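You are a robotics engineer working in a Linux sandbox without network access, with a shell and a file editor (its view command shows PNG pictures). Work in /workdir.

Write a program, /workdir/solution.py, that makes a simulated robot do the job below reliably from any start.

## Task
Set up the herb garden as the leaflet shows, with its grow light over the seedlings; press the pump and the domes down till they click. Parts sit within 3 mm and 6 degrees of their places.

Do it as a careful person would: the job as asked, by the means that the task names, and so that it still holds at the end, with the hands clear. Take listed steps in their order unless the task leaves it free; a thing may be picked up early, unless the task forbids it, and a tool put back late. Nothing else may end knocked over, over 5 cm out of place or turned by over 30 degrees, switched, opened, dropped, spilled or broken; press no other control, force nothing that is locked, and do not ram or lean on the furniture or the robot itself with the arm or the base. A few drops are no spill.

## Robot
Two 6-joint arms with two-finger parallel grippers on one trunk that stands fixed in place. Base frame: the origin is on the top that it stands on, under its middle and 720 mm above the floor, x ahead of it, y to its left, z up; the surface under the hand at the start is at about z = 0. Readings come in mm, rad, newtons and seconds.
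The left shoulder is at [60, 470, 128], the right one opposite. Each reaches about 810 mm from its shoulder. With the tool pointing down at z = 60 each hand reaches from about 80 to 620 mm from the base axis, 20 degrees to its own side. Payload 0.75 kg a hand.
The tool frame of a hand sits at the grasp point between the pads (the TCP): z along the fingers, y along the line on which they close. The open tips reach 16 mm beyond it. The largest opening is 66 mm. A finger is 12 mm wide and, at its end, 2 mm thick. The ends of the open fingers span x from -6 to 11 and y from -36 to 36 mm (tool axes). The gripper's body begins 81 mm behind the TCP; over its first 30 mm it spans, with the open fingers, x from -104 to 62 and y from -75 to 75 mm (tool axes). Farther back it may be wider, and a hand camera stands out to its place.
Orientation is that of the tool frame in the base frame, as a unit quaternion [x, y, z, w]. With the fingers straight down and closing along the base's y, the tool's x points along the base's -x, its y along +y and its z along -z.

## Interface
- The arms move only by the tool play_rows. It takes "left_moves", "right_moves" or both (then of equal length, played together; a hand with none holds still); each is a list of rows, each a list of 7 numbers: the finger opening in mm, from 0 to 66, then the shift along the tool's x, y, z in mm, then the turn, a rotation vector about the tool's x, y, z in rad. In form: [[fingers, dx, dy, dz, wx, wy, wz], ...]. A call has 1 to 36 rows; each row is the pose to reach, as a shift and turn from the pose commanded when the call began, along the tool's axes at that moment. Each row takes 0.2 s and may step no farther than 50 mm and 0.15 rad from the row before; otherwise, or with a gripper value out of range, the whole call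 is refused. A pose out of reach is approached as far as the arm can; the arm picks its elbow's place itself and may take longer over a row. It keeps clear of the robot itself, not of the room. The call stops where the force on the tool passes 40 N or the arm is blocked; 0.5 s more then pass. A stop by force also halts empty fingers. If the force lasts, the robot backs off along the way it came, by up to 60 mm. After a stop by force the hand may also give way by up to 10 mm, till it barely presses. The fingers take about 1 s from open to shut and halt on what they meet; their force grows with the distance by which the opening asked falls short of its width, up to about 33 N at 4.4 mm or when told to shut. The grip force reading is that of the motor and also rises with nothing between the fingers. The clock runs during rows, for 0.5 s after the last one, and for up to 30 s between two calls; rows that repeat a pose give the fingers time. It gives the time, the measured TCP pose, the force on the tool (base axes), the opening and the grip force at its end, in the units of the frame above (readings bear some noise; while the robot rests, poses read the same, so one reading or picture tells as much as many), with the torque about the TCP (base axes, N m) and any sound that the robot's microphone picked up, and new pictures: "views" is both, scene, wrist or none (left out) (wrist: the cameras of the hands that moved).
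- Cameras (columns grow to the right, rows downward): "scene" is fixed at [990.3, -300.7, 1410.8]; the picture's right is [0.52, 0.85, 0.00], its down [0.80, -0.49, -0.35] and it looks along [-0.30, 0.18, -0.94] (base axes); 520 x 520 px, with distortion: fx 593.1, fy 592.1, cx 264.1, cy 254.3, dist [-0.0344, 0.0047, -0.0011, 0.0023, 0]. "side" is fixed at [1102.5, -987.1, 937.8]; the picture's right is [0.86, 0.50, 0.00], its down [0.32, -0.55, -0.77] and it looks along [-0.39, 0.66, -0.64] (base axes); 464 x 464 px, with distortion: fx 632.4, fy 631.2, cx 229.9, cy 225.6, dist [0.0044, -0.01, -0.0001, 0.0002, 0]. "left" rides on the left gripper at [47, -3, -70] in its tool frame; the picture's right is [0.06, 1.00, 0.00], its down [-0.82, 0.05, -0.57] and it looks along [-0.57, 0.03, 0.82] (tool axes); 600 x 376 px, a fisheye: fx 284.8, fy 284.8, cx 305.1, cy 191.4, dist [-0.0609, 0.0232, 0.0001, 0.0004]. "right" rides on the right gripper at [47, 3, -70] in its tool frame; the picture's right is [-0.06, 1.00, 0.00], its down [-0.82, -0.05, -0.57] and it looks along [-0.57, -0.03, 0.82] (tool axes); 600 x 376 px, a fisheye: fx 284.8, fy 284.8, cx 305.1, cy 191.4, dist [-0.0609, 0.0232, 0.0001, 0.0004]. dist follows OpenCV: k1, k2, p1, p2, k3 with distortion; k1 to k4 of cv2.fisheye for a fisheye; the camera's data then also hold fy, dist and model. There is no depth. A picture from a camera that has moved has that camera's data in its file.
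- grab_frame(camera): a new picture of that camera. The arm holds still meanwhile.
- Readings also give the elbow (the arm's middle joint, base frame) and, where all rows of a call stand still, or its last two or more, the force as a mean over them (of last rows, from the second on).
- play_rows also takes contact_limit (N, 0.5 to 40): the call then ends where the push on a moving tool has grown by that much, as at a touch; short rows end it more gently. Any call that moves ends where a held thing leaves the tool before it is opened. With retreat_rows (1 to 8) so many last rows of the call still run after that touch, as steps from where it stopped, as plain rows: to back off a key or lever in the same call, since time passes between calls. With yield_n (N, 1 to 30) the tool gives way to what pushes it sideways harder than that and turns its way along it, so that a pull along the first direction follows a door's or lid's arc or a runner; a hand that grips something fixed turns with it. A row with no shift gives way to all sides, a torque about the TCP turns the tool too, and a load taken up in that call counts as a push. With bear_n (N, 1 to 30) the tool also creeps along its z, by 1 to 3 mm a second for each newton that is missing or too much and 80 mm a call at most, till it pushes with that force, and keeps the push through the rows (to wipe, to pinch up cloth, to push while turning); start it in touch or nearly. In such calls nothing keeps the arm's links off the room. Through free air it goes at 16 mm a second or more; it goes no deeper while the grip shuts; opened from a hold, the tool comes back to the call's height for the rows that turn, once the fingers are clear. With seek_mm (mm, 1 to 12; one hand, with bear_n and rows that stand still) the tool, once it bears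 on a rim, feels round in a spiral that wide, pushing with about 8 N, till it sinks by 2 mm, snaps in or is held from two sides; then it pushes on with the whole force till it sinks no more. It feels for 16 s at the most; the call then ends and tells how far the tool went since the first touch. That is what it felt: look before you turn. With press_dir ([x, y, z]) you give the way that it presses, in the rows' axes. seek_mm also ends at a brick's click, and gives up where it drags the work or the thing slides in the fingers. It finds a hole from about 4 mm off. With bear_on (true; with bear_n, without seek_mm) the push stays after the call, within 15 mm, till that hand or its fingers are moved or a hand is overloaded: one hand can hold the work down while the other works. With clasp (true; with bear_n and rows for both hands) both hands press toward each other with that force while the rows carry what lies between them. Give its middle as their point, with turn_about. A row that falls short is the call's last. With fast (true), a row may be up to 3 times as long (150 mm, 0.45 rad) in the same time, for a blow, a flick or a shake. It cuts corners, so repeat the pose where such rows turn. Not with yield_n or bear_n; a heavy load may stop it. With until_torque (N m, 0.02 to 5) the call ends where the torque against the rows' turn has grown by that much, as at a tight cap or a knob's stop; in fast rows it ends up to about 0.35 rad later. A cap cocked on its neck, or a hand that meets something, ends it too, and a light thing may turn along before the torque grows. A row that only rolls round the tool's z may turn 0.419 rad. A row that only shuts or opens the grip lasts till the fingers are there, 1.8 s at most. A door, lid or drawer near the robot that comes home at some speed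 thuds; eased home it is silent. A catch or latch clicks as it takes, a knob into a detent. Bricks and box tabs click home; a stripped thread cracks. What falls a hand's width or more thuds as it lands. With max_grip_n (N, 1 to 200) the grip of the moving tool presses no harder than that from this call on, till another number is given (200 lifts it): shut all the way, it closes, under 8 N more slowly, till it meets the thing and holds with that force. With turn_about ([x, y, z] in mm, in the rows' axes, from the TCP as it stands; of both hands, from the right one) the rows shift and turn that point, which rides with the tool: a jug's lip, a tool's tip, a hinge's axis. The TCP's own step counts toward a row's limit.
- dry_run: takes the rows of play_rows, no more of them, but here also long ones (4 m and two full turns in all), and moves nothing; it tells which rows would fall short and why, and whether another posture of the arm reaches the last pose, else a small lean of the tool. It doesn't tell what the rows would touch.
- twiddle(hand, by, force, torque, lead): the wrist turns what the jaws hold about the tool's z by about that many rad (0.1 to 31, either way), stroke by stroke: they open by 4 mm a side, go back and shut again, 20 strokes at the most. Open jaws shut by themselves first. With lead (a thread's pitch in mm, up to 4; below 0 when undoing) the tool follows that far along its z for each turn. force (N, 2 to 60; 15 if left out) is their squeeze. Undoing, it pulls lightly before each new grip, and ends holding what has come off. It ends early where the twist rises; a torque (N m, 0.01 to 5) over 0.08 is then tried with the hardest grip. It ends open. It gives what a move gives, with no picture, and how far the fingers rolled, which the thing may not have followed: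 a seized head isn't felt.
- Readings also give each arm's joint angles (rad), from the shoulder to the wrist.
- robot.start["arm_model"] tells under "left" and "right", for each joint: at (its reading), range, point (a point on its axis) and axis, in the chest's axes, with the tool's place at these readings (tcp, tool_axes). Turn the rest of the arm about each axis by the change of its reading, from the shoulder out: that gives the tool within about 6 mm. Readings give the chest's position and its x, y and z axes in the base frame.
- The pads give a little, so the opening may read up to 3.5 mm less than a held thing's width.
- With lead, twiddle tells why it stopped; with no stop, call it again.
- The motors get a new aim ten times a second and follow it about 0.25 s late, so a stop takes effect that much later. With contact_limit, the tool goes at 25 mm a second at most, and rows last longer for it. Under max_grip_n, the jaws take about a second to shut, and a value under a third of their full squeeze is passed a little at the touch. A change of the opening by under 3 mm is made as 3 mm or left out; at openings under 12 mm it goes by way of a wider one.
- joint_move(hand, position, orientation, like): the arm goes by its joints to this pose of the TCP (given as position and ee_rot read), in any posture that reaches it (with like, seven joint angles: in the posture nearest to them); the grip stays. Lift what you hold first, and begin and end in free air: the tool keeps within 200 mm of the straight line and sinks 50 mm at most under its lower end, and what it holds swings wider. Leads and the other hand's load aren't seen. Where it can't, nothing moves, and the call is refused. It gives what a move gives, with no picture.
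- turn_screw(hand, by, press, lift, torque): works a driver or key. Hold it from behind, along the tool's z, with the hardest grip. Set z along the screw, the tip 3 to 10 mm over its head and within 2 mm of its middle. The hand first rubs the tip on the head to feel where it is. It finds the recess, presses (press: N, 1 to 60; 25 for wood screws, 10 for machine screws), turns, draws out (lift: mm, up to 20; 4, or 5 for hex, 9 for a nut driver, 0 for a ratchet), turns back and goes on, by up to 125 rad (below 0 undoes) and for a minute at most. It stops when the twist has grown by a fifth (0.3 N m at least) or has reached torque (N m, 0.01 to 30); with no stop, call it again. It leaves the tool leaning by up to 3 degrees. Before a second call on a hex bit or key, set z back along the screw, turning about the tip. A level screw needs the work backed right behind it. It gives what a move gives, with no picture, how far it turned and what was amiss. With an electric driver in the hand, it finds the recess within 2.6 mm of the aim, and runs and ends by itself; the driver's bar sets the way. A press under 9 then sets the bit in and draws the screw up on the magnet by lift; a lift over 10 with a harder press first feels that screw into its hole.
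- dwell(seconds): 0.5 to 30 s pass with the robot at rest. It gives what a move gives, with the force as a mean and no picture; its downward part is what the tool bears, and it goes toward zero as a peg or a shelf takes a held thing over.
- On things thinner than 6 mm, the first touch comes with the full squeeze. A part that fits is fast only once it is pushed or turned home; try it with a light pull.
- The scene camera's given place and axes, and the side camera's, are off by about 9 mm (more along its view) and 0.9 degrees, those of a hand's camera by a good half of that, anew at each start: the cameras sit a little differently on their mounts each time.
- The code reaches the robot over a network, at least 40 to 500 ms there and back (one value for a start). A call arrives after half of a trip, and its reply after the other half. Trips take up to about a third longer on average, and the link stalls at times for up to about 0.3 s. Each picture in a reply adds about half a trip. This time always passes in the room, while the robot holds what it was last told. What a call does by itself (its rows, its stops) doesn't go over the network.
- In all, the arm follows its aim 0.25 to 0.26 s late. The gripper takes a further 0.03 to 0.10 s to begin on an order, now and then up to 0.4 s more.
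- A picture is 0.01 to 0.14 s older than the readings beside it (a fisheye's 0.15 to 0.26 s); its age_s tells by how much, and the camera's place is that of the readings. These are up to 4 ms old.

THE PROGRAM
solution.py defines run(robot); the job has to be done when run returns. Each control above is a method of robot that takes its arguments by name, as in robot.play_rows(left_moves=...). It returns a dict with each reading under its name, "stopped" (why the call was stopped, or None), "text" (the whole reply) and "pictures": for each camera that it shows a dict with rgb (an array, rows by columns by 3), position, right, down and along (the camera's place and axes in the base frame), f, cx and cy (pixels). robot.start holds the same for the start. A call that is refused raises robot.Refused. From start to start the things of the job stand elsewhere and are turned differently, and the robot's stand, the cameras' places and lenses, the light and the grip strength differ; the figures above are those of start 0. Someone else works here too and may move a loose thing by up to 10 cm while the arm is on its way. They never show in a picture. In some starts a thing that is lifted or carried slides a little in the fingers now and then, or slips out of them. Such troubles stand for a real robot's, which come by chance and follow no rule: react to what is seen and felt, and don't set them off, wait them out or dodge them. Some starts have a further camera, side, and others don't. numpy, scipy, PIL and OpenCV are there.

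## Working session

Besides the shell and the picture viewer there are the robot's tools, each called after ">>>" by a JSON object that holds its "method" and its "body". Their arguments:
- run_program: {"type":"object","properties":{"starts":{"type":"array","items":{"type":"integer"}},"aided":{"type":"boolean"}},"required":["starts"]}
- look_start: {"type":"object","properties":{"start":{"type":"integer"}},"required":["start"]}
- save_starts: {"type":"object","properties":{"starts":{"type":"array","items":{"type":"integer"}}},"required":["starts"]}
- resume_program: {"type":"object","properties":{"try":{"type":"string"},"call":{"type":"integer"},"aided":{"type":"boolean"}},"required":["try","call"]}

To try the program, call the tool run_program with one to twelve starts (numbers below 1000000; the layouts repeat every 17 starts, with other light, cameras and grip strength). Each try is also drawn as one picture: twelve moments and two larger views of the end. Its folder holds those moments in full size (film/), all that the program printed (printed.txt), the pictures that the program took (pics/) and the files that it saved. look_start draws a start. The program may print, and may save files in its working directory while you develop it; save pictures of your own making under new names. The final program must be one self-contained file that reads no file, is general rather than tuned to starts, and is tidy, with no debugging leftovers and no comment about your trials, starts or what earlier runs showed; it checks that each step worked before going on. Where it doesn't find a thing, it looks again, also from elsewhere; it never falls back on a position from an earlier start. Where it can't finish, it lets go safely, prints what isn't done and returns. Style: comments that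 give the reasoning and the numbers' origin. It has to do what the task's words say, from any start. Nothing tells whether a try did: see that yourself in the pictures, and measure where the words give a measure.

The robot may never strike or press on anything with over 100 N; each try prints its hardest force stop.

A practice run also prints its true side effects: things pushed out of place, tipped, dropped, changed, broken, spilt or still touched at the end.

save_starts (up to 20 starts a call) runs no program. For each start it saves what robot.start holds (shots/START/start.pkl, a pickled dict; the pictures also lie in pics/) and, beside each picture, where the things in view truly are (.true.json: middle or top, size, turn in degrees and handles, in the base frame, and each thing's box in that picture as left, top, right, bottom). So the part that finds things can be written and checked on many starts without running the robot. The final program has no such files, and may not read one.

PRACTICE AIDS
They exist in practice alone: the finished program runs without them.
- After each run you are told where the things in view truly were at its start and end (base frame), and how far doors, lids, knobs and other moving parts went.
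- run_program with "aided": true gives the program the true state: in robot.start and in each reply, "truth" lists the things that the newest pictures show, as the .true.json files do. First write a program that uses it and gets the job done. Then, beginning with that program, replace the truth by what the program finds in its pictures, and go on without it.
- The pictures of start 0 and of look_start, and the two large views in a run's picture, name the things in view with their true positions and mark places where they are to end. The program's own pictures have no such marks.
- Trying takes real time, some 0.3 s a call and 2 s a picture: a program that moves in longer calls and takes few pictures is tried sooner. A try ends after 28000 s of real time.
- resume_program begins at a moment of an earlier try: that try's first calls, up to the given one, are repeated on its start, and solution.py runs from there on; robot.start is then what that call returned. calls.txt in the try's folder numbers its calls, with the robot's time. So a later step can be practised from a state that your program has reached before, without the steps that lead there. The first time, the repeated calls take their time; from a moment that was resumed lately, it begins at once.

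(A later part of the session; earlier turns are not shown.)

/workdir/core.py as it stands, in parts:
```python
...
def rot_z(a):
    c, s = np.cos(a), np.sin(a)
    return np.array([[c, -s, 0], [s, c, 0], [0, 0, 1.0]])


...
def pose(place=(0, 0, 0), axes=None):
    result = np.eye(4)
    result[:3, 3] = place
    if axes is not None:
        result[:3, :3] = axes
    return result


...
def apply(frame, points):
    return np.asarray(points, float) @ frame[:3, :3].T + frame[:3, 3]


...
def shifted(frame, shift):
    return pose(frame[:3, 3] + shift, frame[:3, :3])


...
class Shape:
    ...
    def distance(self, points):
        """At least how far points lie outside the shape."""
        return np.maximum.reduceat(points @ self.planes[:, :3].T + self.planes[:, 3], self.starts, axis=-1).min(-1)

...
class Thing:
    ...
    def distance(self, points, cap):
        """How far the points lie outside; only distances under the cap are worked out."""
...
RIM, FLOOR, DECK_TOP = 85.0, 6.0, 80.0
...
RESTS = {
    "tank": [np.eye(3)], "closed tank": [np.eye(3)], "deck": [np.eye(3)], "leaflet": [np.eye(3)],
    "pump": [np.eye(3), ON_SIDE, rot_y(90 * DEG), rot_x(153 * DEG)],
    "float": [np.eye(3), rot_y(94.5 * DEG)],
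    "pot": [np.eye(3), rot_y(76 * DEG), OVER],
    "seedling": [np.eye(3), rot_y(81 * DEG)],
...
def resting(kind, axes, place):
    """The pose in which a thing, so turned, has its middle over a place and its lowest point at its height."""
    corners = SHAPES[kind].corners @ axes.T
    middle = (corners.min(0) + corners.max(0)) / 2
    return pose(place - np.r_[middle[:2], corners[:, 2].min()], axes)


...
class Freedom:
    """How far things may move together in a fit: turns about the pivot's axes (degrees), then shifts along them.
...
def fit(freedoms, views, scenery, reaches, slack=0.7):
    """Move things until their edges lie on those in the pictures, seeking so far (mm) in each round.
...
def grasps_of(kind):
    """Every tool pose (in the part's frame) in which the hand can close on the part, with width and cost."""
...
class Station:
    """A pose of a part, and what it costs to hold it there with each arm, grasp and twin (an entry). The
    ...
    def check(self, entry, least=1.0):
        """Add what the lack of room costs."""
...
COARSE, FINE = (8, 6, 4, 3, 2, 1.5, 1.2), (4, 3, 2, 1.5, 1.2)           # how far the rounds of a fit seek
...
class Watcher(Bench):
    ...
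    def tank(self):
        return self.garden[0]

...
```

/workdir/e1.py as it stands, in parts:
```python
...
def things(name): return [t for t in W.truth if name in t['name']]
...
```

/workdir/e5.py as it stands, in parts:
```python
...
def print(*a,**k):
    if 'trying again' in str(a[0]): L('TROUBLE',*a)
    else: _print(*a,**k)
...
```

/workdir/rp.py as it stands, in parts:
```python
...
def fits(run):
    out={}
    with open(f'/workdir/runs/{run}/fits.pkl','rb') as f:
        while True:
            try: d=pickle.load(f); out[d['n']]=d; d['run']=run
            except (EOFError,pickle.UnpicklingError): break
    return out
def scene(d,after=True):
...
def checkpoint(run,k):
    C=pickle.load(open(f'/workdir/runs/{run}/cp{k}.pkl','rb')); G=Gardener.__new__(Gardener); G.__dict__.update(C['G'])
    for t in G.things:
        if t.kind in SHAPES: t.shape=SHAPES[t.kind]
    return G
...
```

```bash
cd /workdir && cat src/40_arm.py
```

```text
# -------------------------------------------------------------------- arms
# A joint is a spring with dry friction: it trails a moving command by a fixed angle, and inside
# that band it creeps toward the command. So each command leads its joint by the band, and comes
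# back to the middle at the end. The bands and the sag are measured on this arm, in degrees.

BAND = np.array([0.12, 1.15, 0.45, 0.12, 0.25, 0.1]) * DEG
CREEP_ROWS = np.array([25, 100, 7, 10, 7, 15])                  # the creep's time constants, in rows
STIFFNESS = np.array([160.0, 240, 290, 60, 140, 16]) * 1000     # N mm / rad
OPEN = 66.0


def sag(q):
    """How far the arm's weight holds the joints off their command."""
    reach = UPPER_LENGTH * np.sin(q[1] + CRANK) + FOREARM * np.sin(q[1] + q[2])
    return np.array([0, 0.004 * (reach - 115), 0.45, 0, 0.03, 0]) * DEG


def line(start, goal, shift, angle=None):
    """Poses on the straight line after start, up to the goal, in steps of at most this shift and angle."""
    twist = twist_to(start, goal)
    count = int(np.ceil(max(norm(twist[3:]) / shift, norm(twist[:3]) / (angle or shift / 300), 1e-9)))
    return np.array([twisted(start, twist * k / count) for k in range(1, count + 1)])


def arm_pieces(side, q, opening):
    """An arm's hand and links as things."""
    tool, points, axes = chain(side, q)
    links = [(points[0], unit(points[2] - points[0])), (points[2], axes[3])]
    return [Thing("hand", tool, hand_shape(round(opening)))] + [
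        Thing("link", pose(start, np.c_[np.cross(axes[1], along), axes[1], along]), LINK) for start, along in links]


class Arm:
    """One arm. Its joints (q) and poses are the true ones, as far as it is calibrated."""

    def __init__(self, robot, side):
        self.robot, self.side = robot, side
        self.errors = np.zeros(12)
        self.cast = np.zeros(2)
        self.asked = OPEN
        self.held = None               # the thing in the hand, its pose in the tool's frame and its width
        self.in_hand = None
        self.gripped = None            # its pose in the tool's frame when the fingers closed
        self.width = 0.0
        self.clicks = 0                # how many were heard while this arm moved
        self.note(robot.start)
        self.mount = inverse(self.tool) @ View(side, robot.start["pictures"][side]).pose
        self.command = self.reading - sag(self.reading)

    def note(self, reply):
        axes = Rotation.from_quat(reply[self.side + "_ee_rot"]).as_matrix()
        mirror = -1 if self.side == "left" else 1
        angles = np.delete(reply[self.side + "_joint angles"], 2) * [mirror, 1, 1, mirror, 1, mirror]
        # Pose and joint angles each bear their own noise, so their mean is the better reading.
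        from_pose = joints_for(self.side, pose(reply[self.side + "_position"], axes))
        self.reading = np.where(np.abs(from_pose - angles) < DEG, (from_pose + angles) / 2, angles)
        self.opening = reply[self.side + "_width"]
        self.reply = reply
        if self.held:
            self.held.pose = self.tool @ self.in_hand

    @property
    def q(self):
        return self.reading + self.errors[:6]

    @property
    def tool(self):
        return forward(self.side, self.q)

    @property
    def camera(self):
        """The camera's pose in the tool's frame."""
        return twisted(self.mount, self.errors[6:])

    def pieces(self):
        return arm_pieces(self.side, self.q, self.opening)

    def locate(self, view):
        tool = forward(self.side, view.q + self.errors[:6])
        view.pose, view.cover[0].pose, view.cast = tool @ self.camera, tool, self.cast

    def send(self, commands, **options):
        """Play these joint commands as rows, within the limits for a row and for a call."""
        if np.isnan(commands).any():
            raise Unreachable("a place is out of the arm's reach")
        poses = [forward(self.side, self.command)]
        for command in commands:
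            poses += list(line(poses[-1], forward(self.side, command), 48, 0.144))
        self.command = commands[-1]
        for first in range(1, len(poses), 36):
            rows = [[float(value) for value in (self.asked, *row[:3, 3], *turn_of(row[:3, :3]))]
                    for row in inverse(poses[first - 1]) @ poses[first:first + 36]]
            try:
                self.note(self.robot.play_rows(**{self.side + "_moves": rows}, **options))
                stopped = self.reply["stopped"]
                self.clicks += bool(re.search("heard:.*(snap|click)", self.reply["text"]))
            except self.robot.Refused as refusal:
                stopped = f"a move was refused: {refusal}"
            if stopped:
                self.command = self.reading - sag(self.reading)
                raise Stopped(stopped)

    def follow(self, path, free=True):
        """Go through these joint angles, one for each row. In free air, what the arm then misses its
        goal by is a load or a slip in the books of its command, and is allowed for from then on."""
        for part in np.array_split(np.asarray(path) - self.errors[:6], 1 + len(path) // 27):
            rest = part - np.array([sag(q) for q in part])
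            speed = np.diff(np.vstack([self.reading, part]), axis=0)
            lead = np.clip(speed * CREEP_ROWS * len(part) / (len(part) + 1.5), -BAND, BAND)
            self.send([*(rest + lead), rest[-1] + lead[-1], rest[-1]])
            if free:
                miss = norm(twist_to(forward(self.side, self.reading), forward(self.side, part[-1]))[3:])
                self.command = self.command + (self.reading - part[-1]) * 3 / max(miss, 5)

    def straight(self, goal, step=12, free=True):
        path = joints_for(self.side, line(self.tool, goal, step))
        if np.isnan(path).any() or (path[:, 2] < CRANK + 0.12).any():
            raise Unreachable("a place is out of the arm's reach")
        self.follow(path, free)

    def rise(self, height):
        """Go up; straight, as far as the arm reaches."""
        try:
            self.straight(shifted(self.tool, height * Z), step=9)
        except Unreachable:
            self.follow(np.linspace(self.q, raised(self.side, self.q, height), int(abs(height) / 9) + 2)[1:])

    def settle(self, goal, within):
        """Move to a pose and correct what the move left over. Each move lands some 0.5 mm aside and
        over 1 mm high or low by chance, so a few tries get all that can be got."""
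        for _ in range(4):
            twist = twist_to(self.tool, goal)
            if norm(twist[3:] * [1, 1, 0.4]) < within and norm(twist[:3]) < within / 120:
                return
            self.straight(goal, step=9)
        if norm(twist_to(self.tool, goal)[3:]) > 6:
            raise Trouble("something is in the hand's way")

    def lower(self, goal, stage):
        """Go down to a pose by stages; stop, and tell so, where something holds the hand up. The arm
        gives about 2 mm a newton, so it then bears down with a few newtons."""
        for stop in line(self.tool, goal, stage):
            self.straight(stop, step=5, free=False)
            if self.tool[2, 3] - stop[2, 3] > 4:
                return False
        return True

    def push(self, q, point, force):
        """Stay at a posture and push with a force (a vector) at a point. Each joint's spring is wound up
        by its share of the force; a command that merely lies deeper would also shove sideways."""
        _, points, axes = chain(self.side, q)
        reading = q - self.errors[:6]
        self.send([reading - sag(reading) + np.sum(axes * np.cross(point - points, force), 1) / STIFFNESS] * 4)

    def relax(self):
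        """Stop bearing on anything, so that the hand doesn't jump when the fingers open."""
        self.send([self.reading - sag(self.reading)] * 2)

    def fingers(self, opening, **options):
        """Open or shut the fingers, and wait till they rest."""
        self.asked = float(np.clip(opening, 0, OPEN))
        for _ in range(4):
            before = self.opening
            self.send([self.command] * 2, **options)
            if min(abs(self.opening - before), abs(self.opening - self.asked) - 1) < 0.5:
                return

    def holds(self):
        """Whether the fingers stand as wide as what they should hold; the pads give up to 3.5 mm."""
        return self.width - min(5.5, 0.8 * self.width) < self.opening < self.width + 4
```

```bash
cd /workdir && sed -n '241,272p' runs/014_start1/calls.txt | cut -c1-200; awk '$1>=296 && $1<=350' runs/014_start1/log.txt | grep -v "fit#" | cut -c1-150 | head -30
```

```text
241 492.6 s play_rows
242 492.7 s grab_frame
243 493.2 s grab_frame
244 497.5 s play_rows
245 497.7 s grab_frame
246 499.4 s play_rows
247 500.7 s play_rows
248 501.9 s play_rows
249 503.4 s play_rows
250 505.1 s play_rows
251 506.2 s play_rows
252 507.7 s play_rows
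253 509.5 s play_rows
254 513.9 s play_rows
255 514.0 s grab_frame
256 514.4 s grab_frame
257 518.7 s play_rows
258 518.8 s grab_frame
259 520.7 s play_rows
260 520.9 s grab_frame
261 521.2 s grab_frame
262 525.6 s play_rows
263 525.7 s grab_frame
264 527.5 s play_rows
265 528.8 s play_rows
266 530.3 s play_rows
267 530.5 s grab_frame
268 530.8 s grab_frame
269 535.3 s play_rows
270 535.5 s grab_frame
271 537.3 s play_rows
272 538.6 s play_rows
 296  571   =sight off [ 0.8  0.2 16.7] tilt [ 0.3 -0.3 -0. ] w 5.2 slip [ 0.3  0.1 -1.1]
 297  574   tap [1.4 0.3 3.8]
 301  579    =sight off [ 0.5 -2.3  7. ] tilt [-2.2  0.  -0. ] w 5.2 slip [ 1.2  0.1 -1.9]
 301  579   =reached 9.0
 306  585   =sight off [ 1.   1.1 21. ] tilt [-0.6 -0.3  0.2] w 5.2 slip [ 0.9  0.1 -1.4]
 311  592   tap [1.7 1.  3.9]
 315  596    =sight off [ 0.8 -2.5  7.8] tilt [-1.6 -0.3 -0.1] w 5.2 slip [ 1.6  0.  -1.9]
 315  596   =reached 9.8
 320  602   =sight off [ 1.5  0.1 16.4] tilt [ 0.  -0.2  0.1] w 5.2 slip [ 1.2  0.1 -1.6]
 323  607   tap [1.3 0.4 4.1]
 327  611    =sight off [ 0.5 -3.2  8.8] tilt [-1.  -0.5  0. ] w 5.2 slip [ 1.2  0.1 -1.3]
 327  611   =reached 10.8
 332  618   =sight off [ 0.3  0.3 18.5] tilt [-0.2 -0.1 -0. ] w 5.2 slip [ 1.   0.1 -1.2]
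 337  625   tap [-0.7 -0.6  1.5]
 341  629    =sight off [-0.8  2.7  5.5] tilt [ 4.  -0.1  0.2] w 5.2 slip [ 0.1 -0.1 -1.6]
 341  629   =reached 9.3
 346  636   =sight off [-0.4  2.2  8.6] tilt [ 1.  -0.1  0.2] w 5.2 slip [-0.1  0.2 -0.2]
```

```bash
cd /workdir && cat > /tmp/t5.py <<'E'
from rp import *
import time,sys
rng=np.random.default_rng(1)
def fallen(G,part,rng):
    """random rest in touch with a long wall; round parts have rolled up to it"""
    rest=RESTS[part.kind][rng.integers(1,2 if part.kind in('pot','seedling','float') else 3)]
    sign=rng.choice([1,-1]); x=rng.uniform(-110,110)
    yaw=np.arctan2(G.tank.pose[1,0],G.tank.pose[0,0])+rng.choice([0,np.pi])+rng.normal(0,.45)
    for y in np.arange(130,60,-.5):
        P=resting(part.kind,rot_z(yaw)@rest,apply(G.tank.pose,[x,sign*y,0]))
        if G.tank.distance(apply(P,part.shape.skin),20).min()<0.8: break
    return P,G.tank.pose[:3,1]*sign
def has_grasp(G,part,P,least=1.0):
    S=Station(G,part,P,grasps_of(part.kind))
    for _ in range(600):
        e=np.unravel_index(S.costs.argmin(),S.costs.shape)
        if np.isinf(S.costs[e]): return False
        if S.checked[e]: return True
        S.check(e,least)
    return False
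if __name__=='__main__':
  for kind,k in (('float',1),('pump',2),('pot',5),('seedling',8),('dome',11)):
    res={0:[],1:[]}
    for run in ('014_start1','014_start10','014_start15'):
        G=checkpoint(run,k); part=[t for t in G.things if t.kind==kind and t not in G.garden][0]
        for i in range(6):
            P,d=fallen(G,part,rng); part.pose=P
            a=has_grasp(G,part,P); b=a or has_grasp(G,part,shifted(P,7*d))
            res[int(d[0]>0)].append('%d%d'%(a,b))
    print(kind,'near',' '.join(res[0]),'| far',' '.join(res[1]),flush=True)
E
time ./py /tmp/t5.py; cat src/65_search.py
```

```text
float near 00 00 00 00 00 00 11 00 | far 00 00 00 00 00 00 00 00 00 00
pump near 11 00 00 00 00 11 00 01 | far 00 00 00 00 00 00 00 00 00 00
pot near 01 11 01 01 11 01 01 01 01 | far 00 00 00 00 00 00 00 00 00
seedling near 11 01 01 00 01 00 00 00 | far 00 00 00 00 00 00 00 00 00 00
dome near 01 11 11 01 11 11 11 11 11 11 11 | far 00 11 00 00 00 00 11


# ------------------------------------------------------------------ search
# A point inside a thing shows the thing's colour in every picture, while other points do so only
# in some. So the mean likeness over all pictures fills a volume in which the shapes can be sought.

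VOXEL = np.array([5.0, 5.0, 7.0])


@functools.cache
def template(kind, rest):
    """Points in and round a resting thing, with the colour to test and the weight of each."""
    shape, frame = SHAPES[kind], resting(kind, RESTS[kind][rest], np.zeros(3))
    corners = apply(frame, shape.corners)
    low, high = corners.min(0) - [16, 16, -1.5], np.minimum(corners.max(0) + [16, 16, 0], [999, 999, 95])
    points = np.random.default_rng(0).uniform(low, high, (30000, 3))
    own = local(frame, points)
    depths = np.maximum.reduceat(own @ shape.planes[:, :3].T + shape.planes[:, 3], shape.starts, axis=1)
    colours = np.array(shape.colours)[depths.argmin(1)]
    colours[colours == COLOURS.index("metal")] = COLOURS.index("white")      # from above it mirrors the ceiling
    hull = ConvexHull(shape.corners).equations
    inside = depths.min(1) < 0
    outside = (depths.min(1) > 5) & (depths.min(1) < 16) & (((own @ hull[:, :3].T + hull[:, 3]).max(1) > 5) | (kind == "light"))
    if kind == "leaflet":       # only the sheet counts, and its ends tell as much as its long foot
        before = own @ unit([1, 0, LEAFLET_LEAN])
        inside &= before > -10
        outside &= (before > -10) & ((np.abs(own[:, 1]) > 213) | (np.arange(len(own)) % 16 == 0))
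    chosen, weights = [], []
    for colour in np.unique(colours[inside]):
        # A small piece of a rare colour tells more than its size would have it.
        piece = np.flatnonzero(inside & (colours == colour))
        chosen += list(piece[:100])
        weights += [len(piece) ** 0.3 / len(piece[:100])] * len(piece[:100])
    rim = np.flatnonzero(outside)[:130]
    return (points[np.r_[chosen, rim]], colours[np.r_[chosen, rim]],
            np.r_[np.array(weights) / np.sum(weights), np.full(len(rim), -0.8 / len(rim))])


class Volume:
    """How much each colour fills the space over a part of the table."""

    def __init__(self, views, low, high, base):
        self.views, self.base = views, base
        self.low = np.r_[low, base + VOXEL[2] / 2]
        size = np.r_[np.ceil((np.array(high) - low) / VOXEL[:2]), 14].astype(int)
        self.points = (self.low + np.indices(size).reshape(3, -1).T * VOXEL).astype(np.float32)
        filled = np.zeros((len(COLOURS), len(self.points)), np.float32)
        count = np.full(len(self.points), 0.3, np.float32)
        for view in views:
            seen = local(view.pose, self.points)
            index = np.flatnonzero(seen[:, 2] > 0.57 * norm(seen))
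            column, row = np.round(view.pixels_of(seen[index])).astype(int).T
            inside = np.flatnonzero((column >= 0) & (row >= 0) & (column < view.rgb.shape[1]) & (row < view.rgb.shape[0]))
            inside = inside[free_pixels(view)[row[inside], column[inside]] > 0]
            index, tint = index[inside], tints(view)[row[inside], column[inside]]
            weight = np.minimum(300 / norm(seen[index]), 1.3) ** 2
            count[index] += weight
            for k, colour in enumerate(COLOURS[:-1]):
                filled[k, index] += weight * likeness(colour, tint)
        for shoulder in SHOULDER.values():      # the arms' dark feet are no parts
            filled[:, norm(self.points[:, :2] - shoulder[:2]) < 150] = 0
        self.filled = (filled / count).reshape(-1, *size)
        self.filled[COLOURS.index("paper")] **= 4       # so vague a colour counts only where all pictures agree

    def take_out(self, thing):
        """What a known thing explains can't be another."""
        own = local(thing.pose, self.points)
        taken = ((own > thing.low - 5) & (own < thing.high + 5)).all(1)
        if thing.kind != "tank":
            taken[taken] = thing.shape.distance(own[taken]) < 5
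        colours = np.arange(len(COLOURS)) if thing.kind == "leaflet" else np.r_[thing.shape.colours, COLOURS.index("paper")]
        self.filled.reshape(len(COLOURS), -1)[np.unique(colours)[:, None], taken] = 0

    def guesses(self, kind, last):
        """Poses in which the shape fits best, with their scores, best first. If the thing's last pose is given, places
        more than 110 mm from it count for less, and a tank is taken to be turned much the same way."""
        margin = int(Thing(kind, np.eye(4)).radius / VOXEL[0]) + 6
        length, width, height = self.filled.shape[1:]
        padded = {colour: np.pad(self.filled[colour].transpose(2, 0, 1), ((0, 0), (margin,) * 2, (margin,) * 2))
                  for colour in np.unique(template(kind, 0)[1])}
        found, prior = [], np.zeros((length, width), np.float32)
        if last is not None:
            centre = apply(last, Thing(kind, last).middle)
            prior -= 0.002 * np.maximum(norm(self.points[::height, :2] - centre[:2]) - 110, 0).reshape(length, width)
        for rest, axes in enumerate(RESTS[kind]):
            points, colours, weights = template(kind, rest)
            turns = 1 if kind in ROUND and abs(axes[2, 2]) > 0.99 else 72 if margin > 20 else 18
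            yaws = np.arange(turns) * 2 * np.pi / turns
            if kind == "leaflet":       # it stands with its back to the trunk
                yaws = np.arange(-25, 26, 5) * DEG
            elif "tank" in kind and last is not None:
                yaws = np.arctan2(last[1, 0], last[0, 0]) + np.arange(-15, 16, 5) * DEG
            for yaw in yaws:
                cells = np.round(points @ rot_z(yaw).T / VOXEL - [0, 0, 0.5]).astype(int) + [margin, margin, 0]
                score = prior.copy()
                for (i, j, k), colour, weight in zip(cells, colours, weights.astype(np.float32)):
                    score += weight * padded[colour][min(k, height - 1), i:i + length, j:j + width]
                best = np.unravel_index(score.argmax(), score.shape)
                place = np.r_[self.low[:2] + best * VOXEL[:2], self.base]
                found.append((float(score[best]), resting(kind, rot_z(yaw) @ axes, place)))
        return sorted(found, key=lambda guess: -guess[0])


def turn_between(kind, a, b):
    """The angle between two poses of a thing, as far as its symmetry lets it show."""
    if kind in ROUND:
        return angle_between(a[:3, 2], b[:3, 2])
    twins = [b, b @ pose(axes=rot_z(np.pi))] if kind == "pump" else [b]
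    return min(norm(twist_to(a, twin)[:3]) for twin in twins)


def best_views(thing, views, scenery, most):
    """The views that show the most of a thing, from the closest."""
    worth = [len(contour(thing.shape, thing.pose, view, screens(thing, view, scenery))[0]) / norm(thing.centre - view.place) for view in views]
    return [views[i] for i in np.argsort(worth)[::-1][:most] if worth[i] > 0]


def presence(thing, views, scenery):
    """How much the pictures show the thing's own colours where it is thought to be; None if they don't show that place."""
    points, colours, weights = template(thing.kind, 0)
    inside = weights > 0
    points = apply(thing.pose @ inverse(resting(thing.kind, RESTS[thing.kind][0], np.zeros(3))), points[inside])
    colours, weights, shown, total = colours[inside], weights[inside], 0.0, 0.0
    for view in views:
        seen = in_picture(view, points) & (norm(points - view.place) < 450)
        seen[seen] = ~hidden(view.place, points[seen], screens(thing, view, scenery))
        if seen.any():
            tint = sample(tints(view), view.project(points[seen])[None])[0]
            shown += sum((weights[seen] * likeness(COLOURS[colour], tint))[colours[seen] == colour].sum() for colour in set(colours))
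            total += weights[seen].sum()
    return shown / total if total > 0.5 else None


def set_way_round(deck, views, scenery):
    """A deck is the same either way round but for its small hole; turn it to where the pictures show that."""
    angles = np.arange(12) * np.pi / 6
    ring = np.c_[np.cos(angles), np.sin(angles), 0 * angles]
    spots = np.vstack([TUBE + 1.5 * ring + 2 * Z, TUBE + 10 * ring + 4 * Z])
    frames, votes = (deck.pose, deck.pose @ pose(axes=rot_z(np.pi))), np.zeros(2)
    for (k, frame), view in itertools.product(enumerate(frames), views):
        points = apply(frame, spots)
        sight = view.place - points[0]
        if (angle_between(sight, frame[:3, 2]) < 1 and in_picture(view, points).all()
                and not hidden(view.place, points, screens(deck, view, scenery)).any()):
            mint = likeness("mint", sample(tints(view), view.project(points)[None])[0])
            votes[k] += np.median(mint[12:]) * (0.6 - mint[:12].mean()) * min(220 / norm(sight), 1) ** 2
    if votes[1] > votes[0] + 0.15:
        deck.pose = frames[1]


def search(kind, volume, scenery, last=None):
    """The best candidate for a thing in the volume, fitted to the pictures, or None."""
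    guesses = volume.guesses(kind, last)
    least = max(0.12 if last is None else 0.03, 0.65 * guesses[0][0])
    tried, best, best_merit = [], None, 0.0
    for score, frame in sorted(guesses, key=lambda guess: guess[1][2, 2] < 0.99):       # upright is always tried
        twin = len(guesses) > 7 and any(turn_between(kind, frame, other) < 0.6 and norm(frame[:3, 3] - other[:3, 3]) < 40 for other in tried)
        if score < least or twin or len(tried) == 7 or (best and best.support > 0.8):
            continue
        tried.append(frame)
        thing = Thing(kind, frame)
        views = best_views(thing, volume.views, scenery, 5)
        tilt = {"tank": 0.3, "closed tank": 0.3, "leaflet": 0.3, "deck": 4, "light": 3}.get(kind, 12)
        wide = 4 if kind == "leaflet" else 2 if "tank" in kind else 1
        freedom = Freedom([thing], pose(thing.centre), [tilt, tilt, 10, 6 * wide, 6 * wide, 4])
        fit([freedom], views, scenery, np.geomspace(9 * wide, 1.5, 6 + wide), 1.2)
        shown = (presence(thing, views, scenery) or 0) > (0.25 if "tank" in kind else 0.4)      # shade greys the tank's white
        if thing.support > (0.4 if kind == "dome" else 0.5) and shown and thing.support + 0.5 * score > best_merit:
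            best, best_merit = thing, thing.support + 0.5 * score
    if best and kind == "deck":
        set_way_round(best, volume.views, scenery)
    return best
real	1m35.477s
user	2m40.348s
sys	0m0.398s
```

```bash
cd /workdir
cat > /tmp/t6.py <<'E'
from rp import *
import sys
for run in sys.argv[1:]:
    F=fits(run); n=0
    for d in F.values():
        fr=d['freedoms'][-1]
        if len(d['views'])==1 and d['things'][fr[0][0]][0]=='light' and abs(fr[2][4]-0.5)<1e-6:
            V,S,FR=scene(d,False); part=FR[-1].things[0]; start=part.pose; out=[]
            for drop in (-5,0,5,10,15):
                part.pose=shifted(start,-drop*Z)
                f=Freedom([part],FR[-1].pivot,[3,5,3,1,.5,3])
                fit([f],V,S,FINE,0.01); out.append('%.2f@%.1f'%(part.support,(start[:3,3]+start[:3,2]*150-apply(part.pose,150*Z))[2]))
            print(run[2:],d['n'],part.shown,' '.join(out)); n+=1
            if n>=6: break
E
./py /tmp/t6.py 014_start7 014_start1 014_start10 014_start15 014_start16 012_start9
```

```text
4_start7 194 37 0.78@-3.2 0.79@-3.2 0.78@-3.1 0.61@14.4 0.49@16.6
4_start7 195 34 0.45@-2.9 0.64@-0.3 0.45@3.7 0.37@13.2 0.26@15.0
4_start7 198 39 0.35@-3.7 0.70@-0.3 0.35@4.6 0.24@9.8 0.24@15.2
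4_start7 199 46 0.71@-4.7 0.79@1.1 0.77@2.6 0.60@9.7 0.52@15.2
4_start7 203 47 0.69@-4.6 0.65@-0.2 0.77@7.6 0.79@8.5 0.55@16.5
4_start7 207 41 0.66@-2.9 0.66@-1.6 0.61@4.8 0.77@10.6 0.74@12.2
4_start1 241 37 0.80@0.8 0.82@1.0 0.81@1.1 0.59@7.8 0.44@15.4
4_start1 242 32 0.34@-1.0 0.66@-0.2 0.32@1.2 0.26@9.3 0.28@16.7
4_start1 245 41 0.57@-2.8 0.76@-0.4 0.36@2.4 0.16@10.1 0.14@15.0
4_start1 246 38 0.76@-1.3 0.76@-0.9 0.56@4.9 0.56@10.3 0.51@17.8
4_start1 250 33 0.74@-5.2 0.76@-0.1 0.63@4.8 0.59@10.1 0.54@15.4
4_start1 254 32 0.76@-5.1 0.78@0.5 0.61@5.1 0.57@9.7 0.56@15.1
4_start10 228 38 0.83@0.3 0.84@0.5 0.84@0.6 0.67@14.9 0.58@16.0
4_start10 229 30 0.69@-1.9 0.70@0.4 0.66@3.1 0.59@12.0 0.54@14.5
4_start10 232 29 0.30@-4.7 0.81@0.1 0.47@5.2 0.36@9.7 0.25@14.4
4_start10 233 36 0.67@-4.8 0.78@1.2 0.78@1.9 0.56@10.2 0.50@14.7
4_start10 237 36 0.66@-5.0 0.78@0.6 0.78@1.3 0.52@9.7 0.42@14.2
4_start10 241 36 0.65@-4.3 0.77@0.7 0.78@1.2 0.52@10.0 0.47@14.5
4_start15 182 31 0.83@-0.0 0.83@0.2 0.82@0.4 0.62@5.3 0.45@17.4
4_start15 183 25 0.53@-2.8 0.64@-0.3 0.39@2.0 0.26@7.8 0.11@15.4
4_start15 186 33 0.40@-3.2 0.81@-0.6 0.32@4.1 0.23@9.4 0.13@14.4
4_start15 187 39 0.70@-5.3 0.81@0.1 0.59@6.0 0.62@10.2 0.55@14.6
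4_start15 191 37 0.77@-1.5 0.81@0.0 0.64@4.6 0.62@9.8 0.56@14.5
4_start15 195 32 0.68@-4.2 0.81@0.6 0.81@1.1 0.57@10.6 0.52@14.3
4_start16 185 76 0.84@-1.8 0.88@0.1 0.86@1.5 0.68@4.4 0.51@13.6
4_start16 186 83 0.69@-4.8 0.80@0.1 0.61@5.5 0.57@11.9 0.54@15.1
4_start16 190 86 0.65@-5.0 0.77@-0.0 0.55@6.0 0.52@10.9 0.52@15.8
4_start16 194 92 0.61@-4.7 0.71@0.3 0.60@4.7 0.52@10.3 0.39@15.2
4_start16 198 89 0.58@-4.9 0.74@0.1 0.58@5.4 0.51@9.6 0.42@13.9
4_start16 202 87 0.67@-0.8 0.70@0.0 0.43@4.9 0.41@11.0 0.39@15.2
2_start9 200 44 0.78@-2.1 0.80@-0.6 0.76@1.3 0.48@9.1 0.42@13.7
2_start9 201 48 0.34@-4.6 0.75@0.2 0.30@4.6 0.20@10.0 0.14@15.3
2_start9 204 27 0.64@-6.6 0.62@2.0 0.46@4.4 0.25@10.8 0.11@15.4
2_start9 206 32 0.71@-3.1 0.74@-0.7 0.69@0.8 0.57@3.8 0.41@13.8
2_start9 209 27 0.75@-1.4 0.76@0.0 0.75@1.3 0.72@2.9 0.49@12.8
2_start9 212 30 0.71@-1.7 0.72@0.3 0.71@1.4 0.65@3.4 0.41@14.2
```

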